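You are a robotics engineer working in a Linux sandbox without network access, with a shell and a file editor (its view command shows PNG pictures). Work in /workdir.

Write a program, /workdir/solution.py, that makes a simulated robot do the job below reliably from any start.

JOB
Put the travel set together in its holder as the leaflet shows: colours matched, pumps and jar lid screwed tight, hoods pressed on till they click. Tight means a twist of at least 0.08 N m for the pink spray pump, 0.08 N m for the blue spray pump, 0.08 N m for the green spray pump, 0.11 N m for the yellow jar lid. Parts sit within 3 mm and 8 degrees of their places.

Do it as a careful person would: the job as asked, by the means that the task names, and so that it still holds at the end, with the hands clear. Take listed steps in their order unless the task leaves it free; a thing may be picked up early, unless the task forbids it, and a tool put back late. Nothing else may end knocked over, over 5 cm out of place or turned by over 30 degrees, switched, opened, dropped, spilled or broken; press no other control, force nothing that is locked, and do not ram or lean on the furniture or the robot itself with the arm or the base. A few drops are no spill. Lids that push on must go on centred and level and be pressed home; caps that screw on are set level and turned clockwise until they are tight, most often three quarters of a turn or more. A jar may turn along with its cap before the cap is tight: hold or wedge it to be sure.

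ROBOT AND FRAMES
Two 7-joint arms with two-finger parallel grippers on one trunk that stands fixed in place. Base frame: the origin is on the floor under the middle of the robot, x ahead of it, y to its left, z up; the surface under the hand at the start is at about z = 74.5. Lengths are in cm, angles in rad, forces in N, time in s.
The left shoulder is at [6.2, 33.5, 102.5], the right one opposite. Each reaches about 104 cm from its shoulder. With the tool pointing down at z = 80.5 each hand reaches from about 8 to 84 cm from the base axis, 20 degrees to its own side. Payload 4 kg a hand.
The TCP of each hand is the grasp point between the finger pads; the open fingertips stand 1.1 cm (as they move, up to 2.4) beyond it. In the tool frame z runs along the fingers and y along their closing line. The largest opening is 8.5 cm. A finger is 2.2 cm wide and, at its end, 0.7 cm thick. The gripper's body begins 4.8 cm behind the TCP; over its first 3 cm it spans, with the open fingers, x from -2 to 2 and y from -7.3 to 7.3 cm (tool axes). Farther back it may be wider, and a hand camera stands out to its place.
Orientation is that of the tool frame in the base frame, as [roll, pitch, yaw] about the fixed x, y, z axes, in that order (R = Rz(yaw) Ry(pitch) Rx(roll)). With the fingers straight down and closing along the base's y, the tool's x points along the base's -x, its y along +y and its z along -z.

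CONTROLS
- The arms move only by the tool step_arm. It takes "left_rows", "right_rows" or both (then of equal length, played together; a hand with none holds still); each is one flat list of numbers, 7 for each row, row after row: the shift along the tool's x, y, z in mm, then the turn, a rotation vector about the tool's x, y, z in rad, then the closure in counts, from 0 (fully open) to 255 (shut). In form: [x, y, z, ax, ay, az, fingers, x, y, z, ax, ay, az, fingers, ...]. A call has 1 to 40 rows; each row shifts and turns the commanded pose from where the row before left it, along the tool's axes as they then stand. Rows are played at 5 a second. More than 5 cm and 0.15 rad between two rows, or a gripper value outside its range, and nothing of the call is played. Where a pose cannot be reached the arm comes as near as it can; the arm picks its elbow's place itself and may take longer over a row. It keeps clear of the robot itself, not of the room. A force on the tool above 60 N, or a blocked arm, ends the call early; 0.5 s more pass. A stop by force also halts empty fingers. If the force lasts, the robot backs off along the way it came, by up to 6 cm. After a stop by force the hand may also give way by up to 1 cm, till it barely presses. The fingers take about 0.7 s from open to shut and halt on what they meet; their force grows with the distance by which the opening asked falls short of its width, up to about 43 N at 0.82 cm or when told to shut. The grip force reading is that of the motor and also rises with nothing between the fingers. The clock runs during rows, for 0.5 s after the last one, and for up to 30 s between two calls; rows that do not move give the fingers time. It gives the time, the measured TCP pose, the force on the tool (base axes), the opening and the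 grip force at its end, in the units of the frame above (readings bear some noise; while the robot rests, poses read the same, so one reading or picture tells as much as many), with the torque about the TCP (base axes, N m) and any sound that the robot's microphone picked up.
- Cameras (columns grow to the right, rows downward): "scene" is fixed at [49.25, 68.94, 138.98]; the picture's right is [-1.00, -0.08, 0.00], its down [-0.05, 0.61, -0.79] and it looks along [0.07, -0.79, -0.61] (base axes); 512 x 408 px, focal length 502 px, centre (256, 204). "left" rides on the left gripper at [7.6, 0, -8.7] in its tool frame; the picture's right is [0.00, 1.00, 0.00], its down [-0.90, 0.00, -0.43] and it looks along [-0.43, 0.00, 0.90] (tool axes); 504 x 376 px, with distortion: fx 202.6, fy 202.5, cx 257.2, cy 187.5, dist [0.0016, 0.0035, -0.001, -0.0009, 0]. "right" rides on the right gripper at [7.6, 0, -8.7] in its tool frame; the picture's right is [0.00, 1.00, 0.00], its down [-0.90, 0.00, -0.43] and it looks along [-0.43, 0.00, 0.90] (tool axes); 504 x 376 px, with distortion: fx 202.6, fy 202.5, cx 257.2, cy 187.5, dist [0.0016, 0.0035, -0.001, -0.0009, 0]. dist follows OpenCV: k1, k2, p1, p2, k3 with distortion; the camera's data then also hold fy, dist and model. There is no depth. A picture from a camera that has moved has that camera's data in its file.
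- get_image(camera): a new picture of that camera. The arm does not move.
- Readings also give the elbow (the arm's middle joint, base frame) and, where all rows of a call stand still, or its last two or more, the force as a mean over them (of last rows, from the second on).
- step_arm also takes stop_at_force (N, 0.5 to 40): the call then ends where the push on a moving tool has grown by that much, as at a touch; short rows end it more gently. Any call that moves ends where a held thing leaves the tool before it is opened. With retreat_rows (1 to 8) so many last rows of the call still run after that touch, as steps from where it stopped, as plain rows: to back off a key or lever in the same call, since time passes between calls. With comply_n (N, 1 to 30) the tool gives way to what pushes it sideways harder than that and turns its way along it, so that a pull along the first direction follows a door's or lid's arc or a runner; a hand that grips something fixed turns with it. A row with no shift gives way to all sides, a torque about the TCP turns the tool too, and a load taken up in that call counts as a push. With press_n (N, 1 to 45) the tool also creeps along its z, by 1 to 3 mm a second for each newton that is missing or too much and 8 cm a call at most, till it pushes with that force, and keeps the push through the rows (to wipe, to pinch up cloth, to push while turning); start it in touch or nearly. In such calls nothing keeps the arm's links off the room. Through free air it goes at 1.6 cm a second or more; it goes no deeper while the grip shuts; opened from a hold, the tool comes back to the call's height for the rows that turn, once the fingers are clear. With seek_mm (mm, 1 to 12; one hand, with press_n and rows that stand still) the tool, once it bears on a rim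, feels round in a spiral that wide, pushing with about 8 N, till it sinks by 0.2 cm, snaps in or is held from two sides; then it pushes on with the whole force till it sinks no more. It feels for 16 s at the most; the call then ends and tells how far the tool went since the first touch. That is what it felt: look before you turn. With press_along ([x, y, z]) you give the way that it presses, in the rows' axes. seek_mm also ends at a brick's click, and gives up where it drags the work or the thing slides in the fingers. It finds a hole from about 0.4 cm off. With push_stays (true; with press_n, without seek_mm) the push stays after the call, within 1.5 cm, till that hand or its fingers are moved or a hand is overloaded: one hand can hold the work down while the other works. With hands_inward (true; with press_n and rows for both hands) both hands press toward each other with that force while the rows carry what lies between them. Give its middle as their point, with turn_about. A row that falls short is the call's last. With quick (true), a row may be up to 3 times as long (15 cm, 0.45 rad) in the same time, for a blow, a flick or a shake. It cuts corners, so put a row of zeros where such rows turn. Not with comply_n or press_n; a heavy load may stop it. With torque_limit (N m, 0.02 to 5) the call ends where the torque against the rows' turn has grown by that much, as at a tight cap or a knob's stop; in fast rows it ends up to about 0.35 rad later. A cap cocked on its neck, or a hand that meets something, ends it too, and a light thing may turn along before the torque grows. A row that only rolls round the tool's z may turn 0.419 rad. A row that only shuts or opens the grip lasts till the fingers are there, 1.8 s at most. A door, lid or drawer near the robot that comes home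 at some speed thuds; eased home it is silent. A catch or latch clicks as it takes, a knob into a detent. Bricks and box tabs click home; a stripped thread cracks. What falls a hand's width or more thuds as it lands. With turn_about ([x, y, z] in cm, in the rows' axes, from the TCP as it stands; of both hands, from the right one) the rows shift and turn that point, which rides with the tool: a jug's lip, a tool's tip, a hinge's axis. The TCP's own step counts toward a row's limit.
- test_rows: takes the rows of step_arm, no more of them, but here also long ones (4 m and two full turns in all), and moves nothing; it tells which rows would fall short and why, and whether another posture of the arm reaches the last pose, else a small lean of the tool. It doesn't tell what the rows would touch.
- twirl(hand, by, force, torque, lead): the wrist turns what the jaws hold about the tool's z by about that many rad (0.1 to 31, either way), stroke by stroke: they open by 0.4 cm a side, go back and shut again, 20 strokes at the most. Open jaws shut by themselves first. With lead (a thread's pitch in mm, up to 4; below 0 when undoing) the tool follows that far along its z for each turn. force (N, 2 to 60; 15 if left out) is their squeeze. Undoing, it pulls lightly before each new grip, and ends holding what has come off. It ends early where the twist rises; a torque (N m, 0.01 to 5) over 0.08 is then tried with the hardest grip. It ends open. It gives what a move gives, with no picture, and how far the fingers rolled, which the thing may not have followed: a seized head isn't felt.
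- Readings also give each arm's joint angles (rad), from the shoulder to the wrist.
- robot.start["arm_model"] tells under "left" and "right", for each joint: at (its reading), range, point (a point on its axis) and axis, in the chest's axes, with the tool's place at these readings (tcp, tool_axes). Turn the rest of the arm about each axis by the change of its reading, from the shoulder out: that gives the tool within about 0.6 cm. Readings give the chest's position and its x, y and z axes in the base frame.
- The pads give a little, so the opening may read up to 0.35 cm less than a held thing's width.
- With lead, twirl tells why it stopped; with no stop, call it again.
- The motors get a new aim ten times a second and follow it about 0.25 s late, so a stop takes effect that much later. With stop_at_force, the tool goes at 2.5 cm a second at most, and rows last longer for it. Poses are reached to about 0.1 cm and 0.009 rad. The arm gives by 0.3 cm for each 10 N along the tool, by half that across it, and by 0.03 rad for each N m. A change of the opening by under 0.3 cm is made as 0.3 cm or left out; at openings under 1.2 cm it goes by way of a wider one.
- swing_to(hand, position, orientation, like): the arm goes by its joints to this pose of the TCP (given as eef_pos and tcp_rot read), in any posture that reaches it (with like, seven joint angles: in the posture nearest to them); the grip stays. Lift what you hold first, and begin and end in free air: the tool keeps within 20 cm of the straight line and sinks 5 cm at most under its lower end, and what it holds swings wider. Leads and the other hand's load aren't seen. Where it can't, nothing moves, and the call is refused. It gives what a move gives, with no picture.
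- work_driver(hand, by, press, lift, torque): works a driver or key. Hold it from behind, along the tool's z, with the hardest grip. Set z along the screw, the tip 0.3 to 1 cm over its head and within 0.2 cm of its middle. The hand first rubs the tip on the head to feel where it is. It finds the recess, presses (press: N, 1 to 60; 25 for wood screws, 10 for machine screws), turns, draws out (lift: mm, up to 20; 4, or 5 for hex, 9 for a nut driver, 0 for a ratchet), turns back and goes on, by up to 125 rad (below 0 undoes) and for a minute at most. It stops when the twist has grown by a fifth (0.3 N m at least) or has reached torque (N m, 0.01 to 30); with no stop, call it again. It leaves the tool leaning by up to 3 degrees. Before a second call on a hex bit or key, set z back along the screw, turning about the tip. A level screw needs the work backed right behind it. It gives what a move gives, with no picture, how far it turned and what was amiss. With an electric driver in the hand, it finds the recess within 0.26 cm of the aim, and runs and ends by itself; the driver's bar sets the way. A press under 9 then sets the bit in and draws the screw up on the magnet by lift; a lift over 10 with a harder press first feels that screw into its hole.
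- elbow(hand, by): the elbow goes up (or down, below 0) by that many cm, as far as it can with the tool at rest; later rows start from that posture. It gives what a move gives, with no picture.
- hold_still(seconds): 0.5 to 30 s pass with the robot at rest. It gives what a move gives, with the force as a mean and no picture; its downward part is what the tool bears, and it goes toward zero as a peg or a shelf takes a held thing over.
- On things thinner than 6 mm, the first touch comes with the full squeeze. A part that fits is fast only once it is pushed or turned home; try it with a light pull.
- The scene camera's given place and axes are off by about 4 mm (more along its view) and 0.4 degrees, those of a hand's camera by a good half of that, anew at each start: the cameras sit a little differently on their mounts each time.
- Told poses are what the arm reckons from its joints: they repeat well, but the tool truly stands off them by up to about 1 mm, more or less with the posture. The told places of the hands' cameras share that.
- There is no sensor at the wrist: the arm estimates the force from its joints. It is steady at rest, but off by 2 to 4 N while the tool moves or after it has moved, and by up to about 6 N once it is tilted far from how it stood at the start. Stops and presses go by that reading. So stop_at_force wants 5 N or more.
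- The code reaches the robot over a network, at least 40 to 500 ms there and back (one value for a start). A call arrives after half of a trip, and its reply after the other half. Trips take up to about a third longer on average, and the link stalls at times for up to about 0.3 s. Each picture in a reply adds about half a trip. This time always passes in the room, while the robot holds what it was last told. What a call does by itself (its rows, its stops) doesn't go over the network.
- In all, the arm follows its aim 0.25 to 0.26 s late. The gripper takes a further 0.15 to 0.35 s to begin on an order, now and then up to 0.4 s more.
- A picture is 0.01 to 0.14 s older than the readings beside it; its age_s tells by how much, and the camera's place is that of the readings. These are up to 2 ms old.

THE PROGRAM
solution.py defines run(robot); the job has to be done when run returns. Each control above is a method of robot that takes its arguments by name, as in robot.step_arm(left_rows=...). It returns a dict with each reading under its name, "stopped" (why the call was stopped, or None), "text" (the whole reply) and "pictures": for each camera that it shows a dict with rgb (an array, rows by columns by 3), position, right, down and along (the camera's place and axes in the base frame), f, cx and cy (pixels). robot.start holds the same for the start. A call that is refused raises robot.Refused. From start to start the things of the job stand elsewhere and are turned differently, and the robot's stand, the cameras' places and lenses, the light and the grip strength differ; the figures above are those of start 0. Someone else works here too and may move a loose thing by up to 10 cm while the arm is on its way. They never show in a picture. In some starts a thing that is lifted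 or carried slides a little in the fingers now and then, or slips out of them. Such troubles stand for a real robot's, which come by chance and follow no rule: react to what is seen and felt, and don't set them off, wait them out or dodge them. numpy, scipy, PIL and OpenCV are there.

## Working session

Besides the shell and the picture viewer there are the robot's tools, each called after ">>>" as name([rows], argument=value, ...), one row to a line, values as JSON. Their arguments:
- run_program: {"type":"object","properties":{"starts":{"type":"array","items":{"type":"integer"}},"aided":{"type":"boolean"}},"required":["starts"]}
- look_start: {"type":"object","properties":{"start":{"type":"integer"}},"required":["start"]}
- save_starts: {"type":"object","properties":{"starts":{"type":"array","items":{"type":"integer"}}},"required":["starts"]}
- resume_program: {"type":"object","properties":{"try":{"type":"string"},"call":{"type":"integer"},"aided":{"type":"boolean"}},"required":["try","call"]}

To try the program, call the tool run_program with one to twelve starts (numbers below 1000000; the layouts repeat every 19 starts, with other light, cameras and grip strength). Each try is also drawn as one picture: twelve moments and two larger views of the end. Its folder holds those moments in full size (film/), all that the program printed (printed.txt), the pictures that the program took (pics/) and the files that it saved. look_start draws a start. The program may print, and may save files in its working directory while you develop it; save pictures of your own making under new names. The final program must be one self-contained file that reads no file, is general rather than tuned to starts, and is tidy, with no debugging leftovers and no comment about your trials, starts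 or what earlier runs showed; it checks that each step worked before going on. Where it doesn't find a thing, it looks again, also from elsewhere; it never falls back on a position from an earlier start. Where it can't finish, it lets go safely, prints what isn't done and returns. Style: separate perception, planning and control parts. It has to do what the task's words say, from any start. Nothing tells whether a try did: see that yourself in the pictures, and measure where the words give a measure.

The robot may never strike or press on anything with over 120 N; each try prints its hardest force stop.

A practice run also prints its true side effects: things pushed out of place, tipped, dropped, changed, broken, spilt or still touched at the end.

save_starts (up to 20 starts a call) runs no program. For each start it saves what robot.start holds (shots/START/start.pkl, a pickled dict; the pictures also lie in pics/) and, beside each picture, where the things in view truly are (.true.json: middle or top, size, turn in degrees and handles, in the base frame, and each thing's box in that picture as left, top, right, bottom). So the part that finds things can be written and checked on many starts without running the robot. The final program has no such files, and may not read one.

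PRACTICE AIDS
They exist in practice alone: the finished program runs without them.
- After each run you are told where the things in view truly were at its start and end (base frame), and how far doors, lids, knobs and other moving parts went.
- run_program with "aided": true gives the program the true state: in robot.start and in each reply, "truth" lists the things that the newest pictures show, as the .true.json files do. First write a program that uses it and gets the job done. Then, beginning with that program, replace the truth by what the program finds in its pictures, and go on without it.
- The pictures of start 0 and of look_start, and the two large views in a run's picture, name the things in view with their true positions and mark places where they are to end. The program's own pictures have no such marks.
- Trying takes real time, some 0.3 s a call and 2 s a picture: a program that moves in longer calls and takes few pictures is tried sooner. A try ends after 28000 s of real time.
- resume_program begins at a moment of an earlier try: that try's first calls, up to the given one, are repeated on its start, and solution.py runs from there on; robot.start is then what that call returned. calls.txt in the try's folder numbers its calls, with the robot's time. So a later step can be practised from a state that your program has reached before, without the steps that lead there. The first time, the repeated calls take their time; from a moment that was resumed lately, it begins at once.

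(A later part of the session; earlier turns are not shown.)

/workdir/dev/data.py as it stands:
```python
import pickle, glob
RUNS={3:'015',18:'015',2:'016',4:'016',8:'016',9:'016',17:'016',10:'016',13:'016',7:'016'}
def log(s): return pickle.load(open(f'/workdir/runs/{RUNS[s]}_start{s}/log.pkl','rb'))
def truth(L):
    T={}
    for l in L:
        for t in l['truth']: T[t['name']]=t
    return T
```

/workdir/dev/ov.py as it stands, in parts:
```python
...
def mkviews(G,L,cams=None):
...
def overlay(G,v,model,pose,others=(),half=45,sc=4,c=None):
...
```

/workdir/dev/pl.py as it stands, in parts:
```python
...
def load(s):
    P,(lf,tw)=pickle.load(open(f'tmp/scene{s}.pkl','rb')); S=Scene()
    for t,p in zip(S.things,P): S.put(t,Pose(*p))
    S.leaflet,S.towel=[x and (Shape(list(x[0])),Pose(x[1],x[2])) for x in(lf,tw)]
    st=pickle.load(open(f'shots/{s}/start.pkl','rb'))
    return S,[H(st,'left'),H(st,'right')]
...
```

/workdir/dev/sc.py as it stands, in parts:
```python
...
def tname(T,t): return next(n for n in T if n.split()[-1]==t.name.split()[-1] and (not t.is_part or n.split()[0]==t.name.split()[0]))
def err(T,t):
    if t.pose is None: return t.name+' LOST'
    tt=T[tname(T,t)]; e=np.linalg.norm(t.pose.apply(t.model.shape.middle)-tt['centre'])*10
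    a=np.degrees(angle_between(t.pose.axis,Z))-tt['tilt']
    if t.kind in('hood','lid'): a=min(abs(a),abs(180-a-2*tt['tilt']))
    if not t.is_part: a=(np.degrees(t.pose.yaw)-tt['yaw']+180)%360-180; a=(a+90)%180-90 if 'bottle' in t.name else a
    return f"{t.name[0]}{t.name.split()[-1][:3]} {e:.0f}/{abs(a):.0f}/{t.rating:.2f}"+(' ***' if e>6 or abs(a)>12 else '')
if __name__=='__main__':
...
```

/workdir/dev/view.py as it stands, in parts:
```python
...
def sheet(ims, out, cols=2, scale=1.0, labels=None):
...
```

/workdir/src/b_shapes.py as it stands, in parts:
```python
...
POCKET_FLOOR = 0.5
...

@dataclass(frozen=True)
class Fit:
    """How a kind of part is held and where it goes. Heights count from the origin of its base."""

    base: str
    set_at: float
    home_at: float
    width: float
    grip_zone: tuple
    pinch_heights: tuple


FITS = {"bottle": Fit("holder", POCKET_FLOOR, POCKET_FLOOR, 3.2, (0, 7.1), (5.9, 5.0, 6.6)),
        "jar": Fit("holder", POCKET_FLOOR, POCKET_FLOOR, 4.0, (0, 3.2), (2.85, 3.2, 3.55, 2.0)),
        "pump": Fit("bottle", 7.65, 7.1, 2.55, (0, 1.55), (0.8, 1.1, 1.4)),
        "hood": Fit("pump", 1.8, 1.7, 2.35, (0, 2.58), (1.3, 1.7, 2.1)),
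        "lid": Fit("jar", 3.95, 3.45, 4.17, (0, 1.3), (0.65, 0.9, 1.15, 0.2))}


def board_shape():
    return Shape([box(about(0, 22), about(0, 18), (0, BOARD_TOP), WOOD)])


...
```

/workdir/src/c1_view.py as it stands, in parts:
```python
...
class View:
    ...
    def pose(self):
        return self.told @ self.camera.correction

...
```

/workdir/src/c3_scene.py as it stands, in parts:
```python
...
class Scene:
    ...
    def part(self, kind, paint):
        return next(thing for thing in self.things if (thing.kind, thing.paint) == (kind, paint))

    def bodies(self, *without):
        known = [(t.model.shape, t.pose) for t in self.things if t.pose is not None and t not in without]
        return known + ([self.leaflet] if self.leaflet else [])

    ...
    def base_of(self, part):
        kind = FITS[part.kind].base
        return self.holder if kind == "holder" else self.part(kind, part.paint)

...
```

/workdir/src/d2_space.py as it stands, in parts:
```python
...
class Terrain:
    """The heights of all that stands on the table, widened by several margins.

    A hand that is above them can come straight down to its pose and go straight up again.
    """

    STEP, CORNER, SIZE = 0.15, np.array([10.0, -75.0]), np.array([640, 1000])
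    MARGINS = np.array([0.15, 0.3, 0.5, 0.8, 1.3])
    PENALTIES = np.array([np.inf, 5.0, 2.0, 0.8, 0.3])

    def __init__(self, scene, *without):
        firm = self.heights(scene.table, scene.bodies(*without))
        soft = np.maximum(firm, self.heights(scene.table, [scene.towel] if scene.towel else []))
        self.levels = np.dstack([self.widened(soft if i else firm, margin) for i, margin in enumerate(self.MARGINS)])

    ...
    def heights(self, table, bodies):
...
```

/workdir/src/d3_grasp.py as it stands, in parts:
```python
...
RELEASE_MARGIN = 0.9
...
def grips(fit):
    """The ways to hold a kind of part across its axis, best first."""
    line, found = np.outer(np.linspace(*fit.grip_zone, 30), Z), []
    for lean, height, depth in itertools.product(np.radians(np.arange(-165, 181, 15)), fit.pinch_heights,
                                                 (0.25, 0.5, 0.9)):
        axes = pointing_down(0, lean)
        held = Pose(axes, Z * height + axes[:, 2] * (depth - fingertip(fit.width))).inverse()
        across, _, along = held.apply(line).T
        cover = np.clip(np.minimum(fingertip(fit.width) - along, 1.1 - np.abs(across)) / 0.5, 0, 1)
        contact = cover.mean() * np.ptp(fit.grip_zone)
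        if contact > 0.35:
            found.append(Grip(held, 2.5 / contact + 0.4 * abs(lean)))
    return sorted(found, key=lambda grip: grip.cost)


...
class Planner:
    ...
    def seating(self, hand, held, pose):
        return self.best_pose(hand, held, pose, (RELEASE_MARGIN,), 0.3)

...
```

```bash
cd /workdir && python - <<'EOF'
p='src/d2_space.py'; s=open(p).read()
s=s.replace('''    A hand that is above them can come straight down to its pose and go straight up again.
''','''    A hand that is above them can come straight down to its pose and go straight up again. The towel
    may be brushed, and so counts only for the wider margins; a cap's own base only for the narrowest.
''')
s=s.replace('''    def __init__(self, scene, *without):
        firm = self.heights(scene.table, scene.bodies(*without))
        soft = np.maximum(firm, self.heights(scene.table, [scene.towel] if scene.towel else []))
''','''    def __init__(self, scene, part):
        base = part if part.is_square else scene.base_of(part)
        firm = self.heights(scene.table, scene.bodies(part))
        soft = self.heights(scene.table, scene.bodies(part, base) + ([scene.towel] if scene.towel else []))
''')
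open(p,'w').write(s)
p='src/d3_grasp.py'; s=open(p).read()
s=s.replace("2.5 / contact + 0.4 * abs(lean)","2.5 / min(contact, 1.8) + 0.8 * abs(lean)")
s=s.replace("(RELEASE_MARGIN,), 0.3)","(RELEASE_MARGIN,), self.fit.overrun)")
open(p,'w').write(s)
p='src/b_shapes.py'; s=open(p).read()
old=s[s.index("@dataclass(frozen=True)\nclass Fit"):s.index("def board_shape")]
s=s.replace(old,'''@dataclass(frozen=True)
class Fit:
    """How a kind of part is held and where it goes."""

    base: str             # the kind of thing that it sits on
    set_at: float         # its height over the base's origin when just set on
    home_at: float        # and when fastened
    slack: float          # how much higher it may be let go
    overrun: float        # how much deeper the fingers need room
    width: float          # across the grip
    grip_zone: tuple      # between which of its own heights the pads can bear
    pinch_heights: tuple  # where the grip may be centred


FITS = {"bottle": Fit("holder", POCKET_FLOOR, POCKET_FLOOR, 0.8, 0.3, 3.2, (0, 7.1), (5.9, 5.0, 6.6)),
        "jar": Fit("holder", POCKET_FLOOR, POCKET_FLOOR, 0.9, -0.25, 4.0, (0, 3.2), (2.9, 2.5, 3.2)),
        "pump": Fit("bottle", 7.65, 7.1, 0.35, 0.3, 2.55, (0, 1.55), (0.8, 1.1, 1.4)),
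        "hood": Fit("pump", 1.8, 1.7, 0.25, 0.3, 2.35, (0, 2.58), (1.3, 1.7, 2.1)),
        "lid": Fit("jar", 3.95, 3.45, 0.22, 0.3, 4.17, (0, 1.3), (0.65, 0.9, 1.15, 0.2))}


''')
open(p,'w').write(s)
EOF
python dev/pl.py 3 18 2 4 8 9 17 10 13 7 | grep -v "bottle   ptilt   0"
```

```text
== 3
green bottle  ptilt   0 0.1 0.1 left cost 3.0 open +1.9 tip 0.0,5.00 tilt 0 yaw -87 -> 1.1 tilt 0 yaw -163
yellow jar    ptilt  12 0.1 0.3 left cost 4.4 open +1.9 tip 0.0,2.00 tilt 12 yaw 79 -> 1.1 tilt 0 yaw -163
pink pump     ptilt  90 0.1 1.6 right cost 4.0 open +1.9 tip 0.5,0.80 tilt 0 yaw -94 RELAY [54.8 -9.  75.8] [-1.  0.  0.] | left 102 by 150
blue pump     ptilt  90 0.1 1.4 right cost 4.1 open +1.9 tip 0.9,0.57 tilt 15 yaw 157 RELAY [56.8 -9.  75.8] [-1.  0.  0.] | left 107 by 150
green pump    ptilt  90 0.1 1.4 right cost 5.5 open +1.9 tip 0.5,0.93 tilt 15 yaw -74 RELAY [56.8 -9.  75.8] [-1.  0.  0.] | left 112 by 150
pink hood     ptilt  27 0.1 0.8 right cost 3.7 open +1.9 tip 0.4,0.92 tilt 3 yaw 1 -> 1.2 tilt 30 yaw -146 | right
blue hood     ptilt  90 0.1 0.7 left cost 5.3 open +1.9 tip 0.2,1.12 tilt 45 yaw -6 -> 1.5 tilt 45 yaw 98 | left
green hood    ptilt   0 0.1 1.0 right cost 3.5 open +1.9 tip 0.2,0.43 tilt 15 yaw 101 -> 1.1 tilt 15 yaw 25 | right
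yellow lid    ptilt  22 0.1 1.2 left cost 5.2 open +1.9 tip 0.2,0.28 tilt 7 yaw -36 -> 1.1 tilt 15 yaw -124 | left 62 by 95
== 18
blue bottle   ptilt  90 0.1 0.2 left cost 4.4 open +1.9 tip 0.6,5.26 tilt 45 yaw -76 -> 1.5 tilt 45 yaw 68
green bottle  ptilt   0 0.1 0.1 right cost 3.0 open +1.9 tip 0.0,5.00 tilt 0 yaw 56 -> 1.1 tilt 0 yaw -112
yellow jar    ptilt   0 0.1 0.2 left cost 4.2 open +1.9 tip 0.0,2.00 tilt 0 yaw -27 -> 1.1 tilt 0 yaw -112
pink pump     ptilt  73 0.1 0.8 right cost 7.1 open +0.7 tip 0.8,0.95 tilt 13 yaw -9 -> 2.3 tilt 60 yaw 87 | right 172 by 150
blue pump     ptilt  90 0.1 0.7 right cost 7.9 open +1.9 tip 0.4,0.85 tilt 30 yaw 179 -> 2.7 tilt 60 yaw -33 | right 178 by 150
green pump    ptilt  90 0.1 0.7 left cost 6.1 open +1.9 tip 0.4,0.75 tilt 45 yaw -57 -> 1.5 tilt 45 yaw 65 | right 178 by 150
pink hood     ptilt  90 0.1 1.6 right cost 4.3 open +1.2 tip 0.5,1.17 tilt 15 yaw -90 RELAY [53.3  7.  76.4] [-1.  0.  0.] | right
blue hood     ptilt   0 0.1 0.1 right cost 3.0 open +1.9 tip 0.0,0.40 tilt 0 yaw -71 -> 1.1 tilt 0 yaw 40 | right
green hood    ptilt   0 0.1 0.1 right cost 3.0 open +1.9 tip 0.0,0.40 tilt 0 yaw -123 -> 1.1 tilt 0 yaw 45 | right
yellow lid    ptilt  19 0.1 1.6 left cost 5.3 open +1.9 tip 0.2,0.03 tilt 9 yaw -150 -> 1.1 tilt 15 yaw -109 | right 112 by 90
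== 2
pink bottle   ptilt  90 0.1 0.5 right cost 6.4 open +1.2 tip 0.4,4.75 tilt 30 yaw 125 -> 2.3 tilt 60 yaw -92
green bottle  ptilt   0 0.1 0.2 left cost 3.3 open +1.9 tip 0.1,4.76 tilt 15 yaw 34 -> 1.1 tilt 15 yaw -2
yellow jar    ptilt   0 0.1 0.2 left cost 4.2 open +1.9 tip 0.0,2.00 tilt 0 yaw 120 -> 1.1 tilt 0 yaw 178
pink pump     ptilt  90 0.1 0.9 left cost 6.1 open +1.9 tip 0.4,0.75 tilt 45 yaw -30 -> 1.5 tilt 45 yaw -126 | left 102 by 150
blue pump     ptilt  90 0.1 0.7 right cost 7.3 open +1.9 tip 0.4,0.85 tilt 30 yaw -2 -> 2.3 tilt 60 yaw 94 | left 107 by 150
green pump    ptilt  90 0.1 0.8 right cost 6.5 open +1.9 tip 0.4,0.85 tilt 30 yaw 107 -> 2.3 tilt 60 yaw -82 | left 112 by 150
pink hood     ptilt   0 0.1 0.5 right cost 3.2 open +1.9 tip 0.2,0.43 tilt 15 yaw -7 -> 1.1 tilt 15 yaw -104 | right
blue hood     ptilt   0 0.1 0.1 right cost 3.0 open +1.9 tip 0.0,0.40 tilt 0 yaw 9 -> 1.1 tilt 0 yaw 37 | right
green hood    ptilt  90 0.1 0.8 right cost 5.6 open +1.9 tip 0.4,1.45 tilt 30 yaw -91 -> 2.3 tilt 60 yaw -86 | right
yellow lid    ptilt  20 0.1 1.5 left cost 5.4 open +1.9 tip 0.0,0.25 tilt 20 yaw 114 -> 1.4 tilt 0 yaw -156 | left 43 by 90
== 4
green bottle  ptilt  90 0.1 0.9 left cost 4.2 open +1.9 tip 0.9,5.23 tilt 15 yaw -24 RELAY [52.2 -1.  76.1] [-1.  0.  0.]
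yellow jar    ptilt   0 0.1 0.2 left cost 4.2 open +1.9 tip 0.0,2.00 tilt 0 yaw -4 -> 1.1 tilt 0 yaw -91
pink pump     ptilt  78 0.1 0.8 right cost 6.2 open +1.9 tip 0.8,0.95 tilt 18 yaw 2 -> 2.3 tilt 60 yaw -24 | left 92 by 150
blue pump     ptilt  90 0.1 1.9 right cost 10.3 open +1.9 tip 0.2,0.80 tilt 15 yaw 149 RELAY [47.1 -1.8 75.8] [-0.7 -0.7  0. ] | left 112 by 150
green pump    ptilt  90 0.1 1.0 right cost 6.1 open +1.9 tip 0.4,0.75 tilt 45 yaw 90 -> 1.5 tilt 45 yaw 123 | left 107 by 150
pink hood     ptilt  90 0.1 0.9 left cost 5.3 open +1.9 tip 0.2,1.12 tilt 45 yaw 72 -> 1.5 tilt 45 yaw -111 | left
blue hood     ptilt   0 0.1 0.1 right cost 3.0 open +1.9 tip 0.0,0.40 tilt 0 yaw 8 -> 1.1 tilt 0 yaw -70 | left
green hood    ptilt   0 0.1 0.1 right cost 3.1 open +1.9 tip 0.0,0.40 tilt 0 yaw -92 -> 1.1 tilt 0 yaw -83 | right
yellow lid    ptilt  21 0.1 1.4 left cost 5.2 open +1.9 tip 0.2,0.28 tilt 6 yaw -91 -> 1.1 tilt 15 yaw -80 | left -47 by 90
== 8
pink bottle   ptilt  90 0.1 0.9 left cost 4.2 open +1.9 tip 0.5,5.90 tilt 0 yaw -28 RELAY [ 50.2 -13.   76.1] [-1.  0.  0.]
blue bottle   ptilt  90 0.1 0.4 right cost 4.4 open +1.9 tip 0.6,4.36 tilt 45 yaw -155 -> 1.5 tilt 45 yaw 9
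green bottle  ptilt   0 0.1 0.1 left cost 3.0 open +1.9 tip 0.0,5.00 tilt 0 yaw -71 -> 1.1 tilt 0 yaw -171
yellow jar    ptilt   0 0.1 0.2 left cost 4.2 open +1.9 tip 0.0,2.00 tilt 0 yaw -29 -> 1.1 tilt 0 yaw 9
pink pump     ptilt  90 0.1 0.9 right cost 7.2 open +1.9 tip 0.4,0.85 tilt 30 yaw 158 -> 2.3 tilt 60 yaw -85 | right 178 by 150
blue pump     ptilt  90 0.1 1.5 right cost 4.1 open +1.9 tip 0.5,0.80 tilt 0 yaw -167 RELAY [ 52.8 -15.   75.8] [-1.  0.  0.] | left 112 by 150
green pump    ptilt  90 0.1 0.8 left cost 13.2 open +0.7 tip 0.2,0.98 tilt 30 yaw -9 -> 2.3 tilt 60 yaw 101 | left 107 by 150
pink hood     ptilt   0 0.1 0.7 right cost 3.2 open +1.9 tip 0.2,0.43 tilt 15 yaw 168 -> 1.1 tilt 15 yaw 43 | NO PRESS
blue hood     ptilt   0 0.1 0.5 left cost 3.2 open +1.9 tip 0.2,0.43 tilt 15 yaw -80 -> 1.1 tilt 15 yaw 38 | right
green hood    ptilt   0 0.1 0.1 right cost 3.1 open +1.9 tip 0.0,0.40 tilt 0 yaw 1 -> 1.1 tilt 0 yaw 40 | right
yellow lid    ptilt   0 0.1 2.3 left cost 4.7 open +1.9 tip 0.0,0.15 tilt 0 yaw -28 -> 1.4 tilt 0 yaw 32 | left 58 by 95
== 9
blue bottle   ptilt  90 0.1 0.7 left cost 5.1 open +1.9 tip 0.6,4.36 tilt 45 yaw -166 -> 1.5 tilt 45 yaw -115
green bottle  ptilt  90 0.1 0.2 left cost 4.4 open +1.9 tip 0.6,5.26 tilt 45 yaw -65 -> 1.5 tilt 45 yaw 65
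yellow jar    ptilt   0 0.1 0.2 left cost 4.2 open +1.9 tip 0.0,2.00 tilt 0 yaw -1 -> 1.1 tilt 0 yaw -115
pink pump     ptilt  90 0.1 0.7 right cost 13.2 open +0.7 tip 0.2,0.97 tilt 30 yaw 48 -> 2.3 tilt 60 yaw 109 | left 92 by 150
blue pump     ptilt  90 0.1 1.9 right cost 10.4 open +1.9 tip 0.2,0.86 tilt 21 yaw -146 RELAY [ 57.1 -15.8  75.8] [-0.7 -0.7  0. ] | left 107 by 150
green pump    ptilt  90 0.1 2.3 NO PLAN | left 107 by 150
pink hood     ptilt   0 0.1 0.3 right cost 3.2 open +1.9 tip 0.2,0.43 tilt 15 yaw -4 -> 1.1 tilt 15 yaw 35 | right
blue hood     ptilt   0 0.1 0.1 right cost 3.0 open +1.9 tip 0.0,0.40 tilt 0 yaw 5 -> 1.1 tilt 0 yaw 38 | left
green hood    ptilt  90 0.1 0.7 right cost 7.5 open +1.9 tip 0.2,1.17 tilt 30 yaw 93 -> 2.3 tilt 60 yaw 154 | left
yellow lid    ptilt   0 0.1 2.4 left cost 4.7 open +1.9 tip 0.0,0.15 tilt 0 yaw 19 -> 1.4 tilt 0 yaw 37 | left -68 by 95
== 17
green bottle  ptilt   0 0.1 0.1 left cost 3.0 open +1.9 tip 0.0,5.00 tilt 0 yaw -26 -> 1.1 tilt 0 yaw -11
yellow jar    ptilt  15 0.1 0.2 right cost 4.3 open +1.9 tip 0.0,2.00 tilt 15 yaw 75 -> 1.1 tilt 0 yaw 169
pink pump     ptilt  90 0.1 0.6 NO PLAN | left 107 by 150
blue pump     ptilt 116 0.1 0.6 NO PLAN | left 102 by 150
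green pump    ptilt  90 0.1 1.1 left cost 6.1 open +1.9 tip 0.4,0.75 tilt 45 yaw -140 -> 1.5 tilt 45 yaw -130 | left 98 by 150
pink hood     ptilt   0 0.1 0.6 right cost 3.3 open +1.9 tip 0.0,0.40 tilt 0 yaw 54 -> 1.1 tilt 0 yaw -33 | right
blue hood     ptilt   4 0.1 0.3 left cost 3.1 open +1.9 tip 0.0,0.40 tilt 4 yaw -172 -> 1.1 tilt 0 yaw -35 | right
green hood    ptilt   0 0.1 1.1 right cost 3.5 open +1.9 tip 0.2,0.83 tilt 15 yaw 92 -> 1.1 tilt 15 yaw 150 | right
yellow lid    ptilt   0 0.1 2.2 left cost 5.0 open +1.9 tip 0.0,0.15 tilt 0 yaw 20 -> 1.6 tilt 0 yaw 156 | right 32 by 90
== 10
green bottle  ptilt   0 0.1 0.1 left cost 3.0 open +1.9 tip 0.0,5.00 tilt 0 yaw -150 -> 1.1 tilt 0 yaw -4
yellow jar    ptilt   0 0.1 0.3 left cost 4.3 open +1.9 tip 0.0,2.00 tilt 0 yaw -176 -> 1.2 tilt 0 yaw -4
pink pump     ptilt  90 0.0 0.7 right cost 6.1 open +1.9 tip 0.4,0.75 tilt 45 yaw -111 -> 1.5 tilt 45 yaw 75 | left 107 by 150
blue pump     ptilt  90 0.1 0.9 right cost 7.3 open +1.2 tip 0.4,0.85 tilt 30 yaw 54 -> 2.6 tilt 60 yaw 95 | left 112 by 150
green pump    ptilt  90 0.1 0.9 left cost 7.3 open +0.7 tip 0.4,0.75 tilt 45 yaw 2 -> 1.5 tilt 45 yaw 66 | left 112 by 150
pink hood     ptilt   0 0.1 3.0 NO PLAN | right
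blue hood     ptilt   0 0.1 0.1 right cost 3.0 open +1.9 tip 0.0,0.40 tilt 0 yaw -32 -> 1.1 tilt 0 yaw 45 | right
green hood    ptilt  90 0.1 0.7 left cost 5.3 open +1.9 tip 0.2,1.12 tilt 45 yaw -1 -> 1.5 tilt 45 yaw 75 | left
yellow lid    ptilt   0 0.1 2.4 left cost 5.0 open +1.9 tip 0.0,0.15 tilt 0 yaw 85 -> 1.6 tilt 0 yaw -147 | left 43 by 95
== 13
green bottle  ptilt   0 0.1 0.1 right cost 3.0 open +1.9 tip 0.0,5.00 tilt 0 yaw 78 -> 1.1 tilt 0 yaw 36
yellow jar    ptilt  16 0.1 0.4 right cost 5.2 open +1.9 tip 0.0,2.00 tilt 16 yaw 129 -> 1.1 tilt 0 yaw 36
pink pump     ptilt  90 0.1 0.8 left cost 6.4 open +1.9 tip 0.4,0.85 tilt 30 yaw -96 -> 2.3 tilt 60 yaw 173 | left 88 by 150
blue pump     ptilt  90 0.1 1.4 right cost 4.6 open +1.2 tip 0.5,0.80 tilt 0 yaw 67 RELAY [ 50.8 -13.   75.8] [-1.  0.  0.] | left 92 by 150
green pump    ptilt  90 0.1 0.8 left cost 7.8 open +1.2 tip 0.2,0.62 tilt 45 yaw -35 -> 1.5 tilt 45 yaw 101 | left 98 by 150
pink hood     ptilt   0 0.1 0.1 left cost 3.0 open +1.9 tip 0.0,0.40 tilt 0 yaw -50 -> 1.1 tilt 0 yaw -39 | left
blue hood     ptilt   0 0.1 0.1 right cost 3.0 open +1.9 tip 0.0,0.40 tilt 0 yaw -70 -> 1.1 tilt 0 yaw 166 | left
green hood    ptilt   0 0.1 0.1 left cost 3.0 open +1.9 tip 0.0,0.40 tilt 0 yaw -26 -> 1.1 tilt 0 yaw -13 | left
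yellow lid    ptilt   0 0.1 2.3 left cost 4.7 open +1.9 tip 0.0,0.15 tilt 0 yaw -88 -> 1.4 tilt 0 yaw -171 | left 83 by 95
== 7
green bottle  ptilt   0 0.1 0.1 left cost 3.0 open +1.9 tip 0.0,5.00 tilt 0 yaw -52 -> 1.1 tilt 0 yaw 42
yellow jar    ptilt  10 0.1 0.3 left cost 4.8 open +1.9 tip 0.0,2.00 tilt 10 yaw -27 -> 1.1 tilt 0 yaw 42
pink pump     ptilt  90 0.1 1.6 left cost 6.9 open +1.9 tip 0.2,0.74 tilt 21 yaw -114 RELAY [34.8  1.  75.8] [-1.  0.  0.] | left 107 by 150
blue pump     ptilt  91 0.1 1.0 right cost 6.5 open +1.9 tip 0.2,0.62 tilt 46 yaw 100 -> 1.8 tilt 45 yaw 72 | left 102 by 150
green pump    ptilt  92 0.1 1.6 right cost 4.7 open +1.2 tip 0.5,0.80 tilt 2 yaw 8 RELAY [36.8  1.  75.8] [-1.  0.  0.] | left 98 by 150
pink hood     ptilt   0 0.1 0.2 right cost 3.0 open +1.9 tip 0.0,0.40 tilt 0 yaw -111 -> 1.1 tilt 0 yaw -107 | right
blue hood     ptilt   0 0.1 0.1 right cost 3.0 open +1.9 tip 0.0,0.40 tilt 0 yaw -141 -> 1.1 tilt 0 yaw 80 | right
green hood    ptilt   0 0.1 0.3 right cost 3.2 open +1.9 tip 0.2,0.43 tilt 15 yaw -119 -> 1.1 tilt 15 yaw -99 | right
yellow lid    ptilt   0 0.1 2.3 right cost 4.7 open +1.9 tip 0.0,0.15 tilt 0 yaw 67 -> 1.4 tilt 0 yaw 66 | left -88 by 95
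```

```bash
cd /workdir && cat > dev/show.py <<'EOF'
import sys; sys.path.insert(0,'dev')
from pl import *; from data import *; from view import *; from sc import tname
ims=[]
for a in sys.argv[1:]:
    s,n=a.split(':'); s=int(s); S,hands=load(s); part=next(t for t in S.things if t.name==n.replace('_',' '))
    L=log(s); T=truth(L); V,cams=mkviews(G,[l for l in L if l['tag']==tname(T,part)])
    print(a,part.centre,part.pose.axis)
    for v in V[:3]: ims.append(overlay(G,v,part.model,part.pose,S.bodies(part),half=90,sc=2))
sheet(ims,'tmp/a.png',cols=3)
EOF
sed -i 's#/{t.rating:.2f}##' dev/sc.py; python dev/show.py 9:green_pump 17:pink_pump 17:blue_pump 10:pink_hood
```

```text
Traceback (most recent call last):
AttributeError: 'int' object has no attribute 'seek'

During handling of the above exception, another exception occurred:

Traceback (most recent call last):
  File "/workdir/dev/show.py", line 5, in <module>
    s,n=a.split(':'); s=int(s); S,hands=load(s); part=next(t for t in S.things if t.name==n.replace('_',' '))
                                        ~~~~^^^
  File "/workdir/dev/view.py", line 14, in load
    def load(p): return np.array(Image.open(p).convert('RGB'))
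                                 ~~~~~~~~~~^^^
AttributeError: 'int' object has no attribute 'read'. Did you mean: 'real'?
```

View /workdir/tmp/a.png

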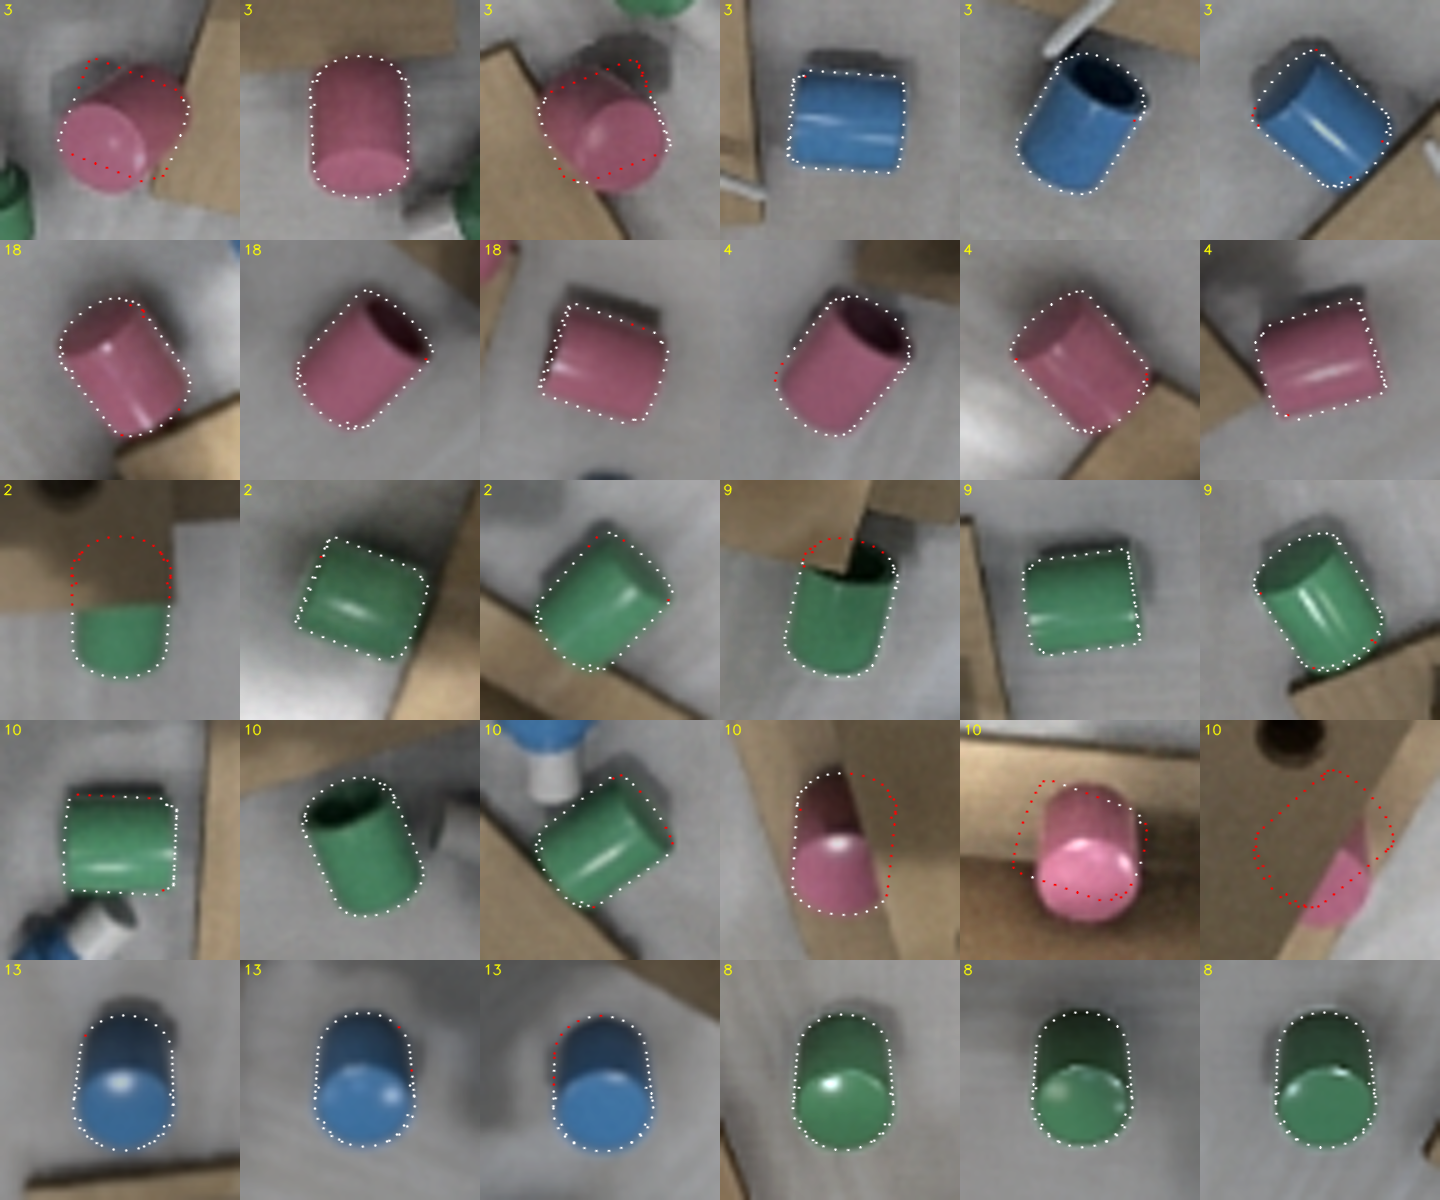

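```bash
cd /workdir && sed -i 's/^from pl import \*; from data import \*; from view import \*; from sc import tname/from sc import tname; from data import *; from view import *; from pl import */' dev/show.py && python dev/show.py 9:green_pump 17:pink_pump 17:blue_pump 10:pink_hood
```

```text
9:green_pump [ 58.  -36.4  76.6] [ 0.7 -0.7 -0. ]
17:pink_pump [ 42.6 -28.7  76.6] [ 0. -1. -0.]
17:blue_pump [ 31.  -20.6  76.2] [-0.8  0.4 -0.4]
10:pink_hood [ 63.8 -34.5  76.6] [ 0. -0.  1.]
```

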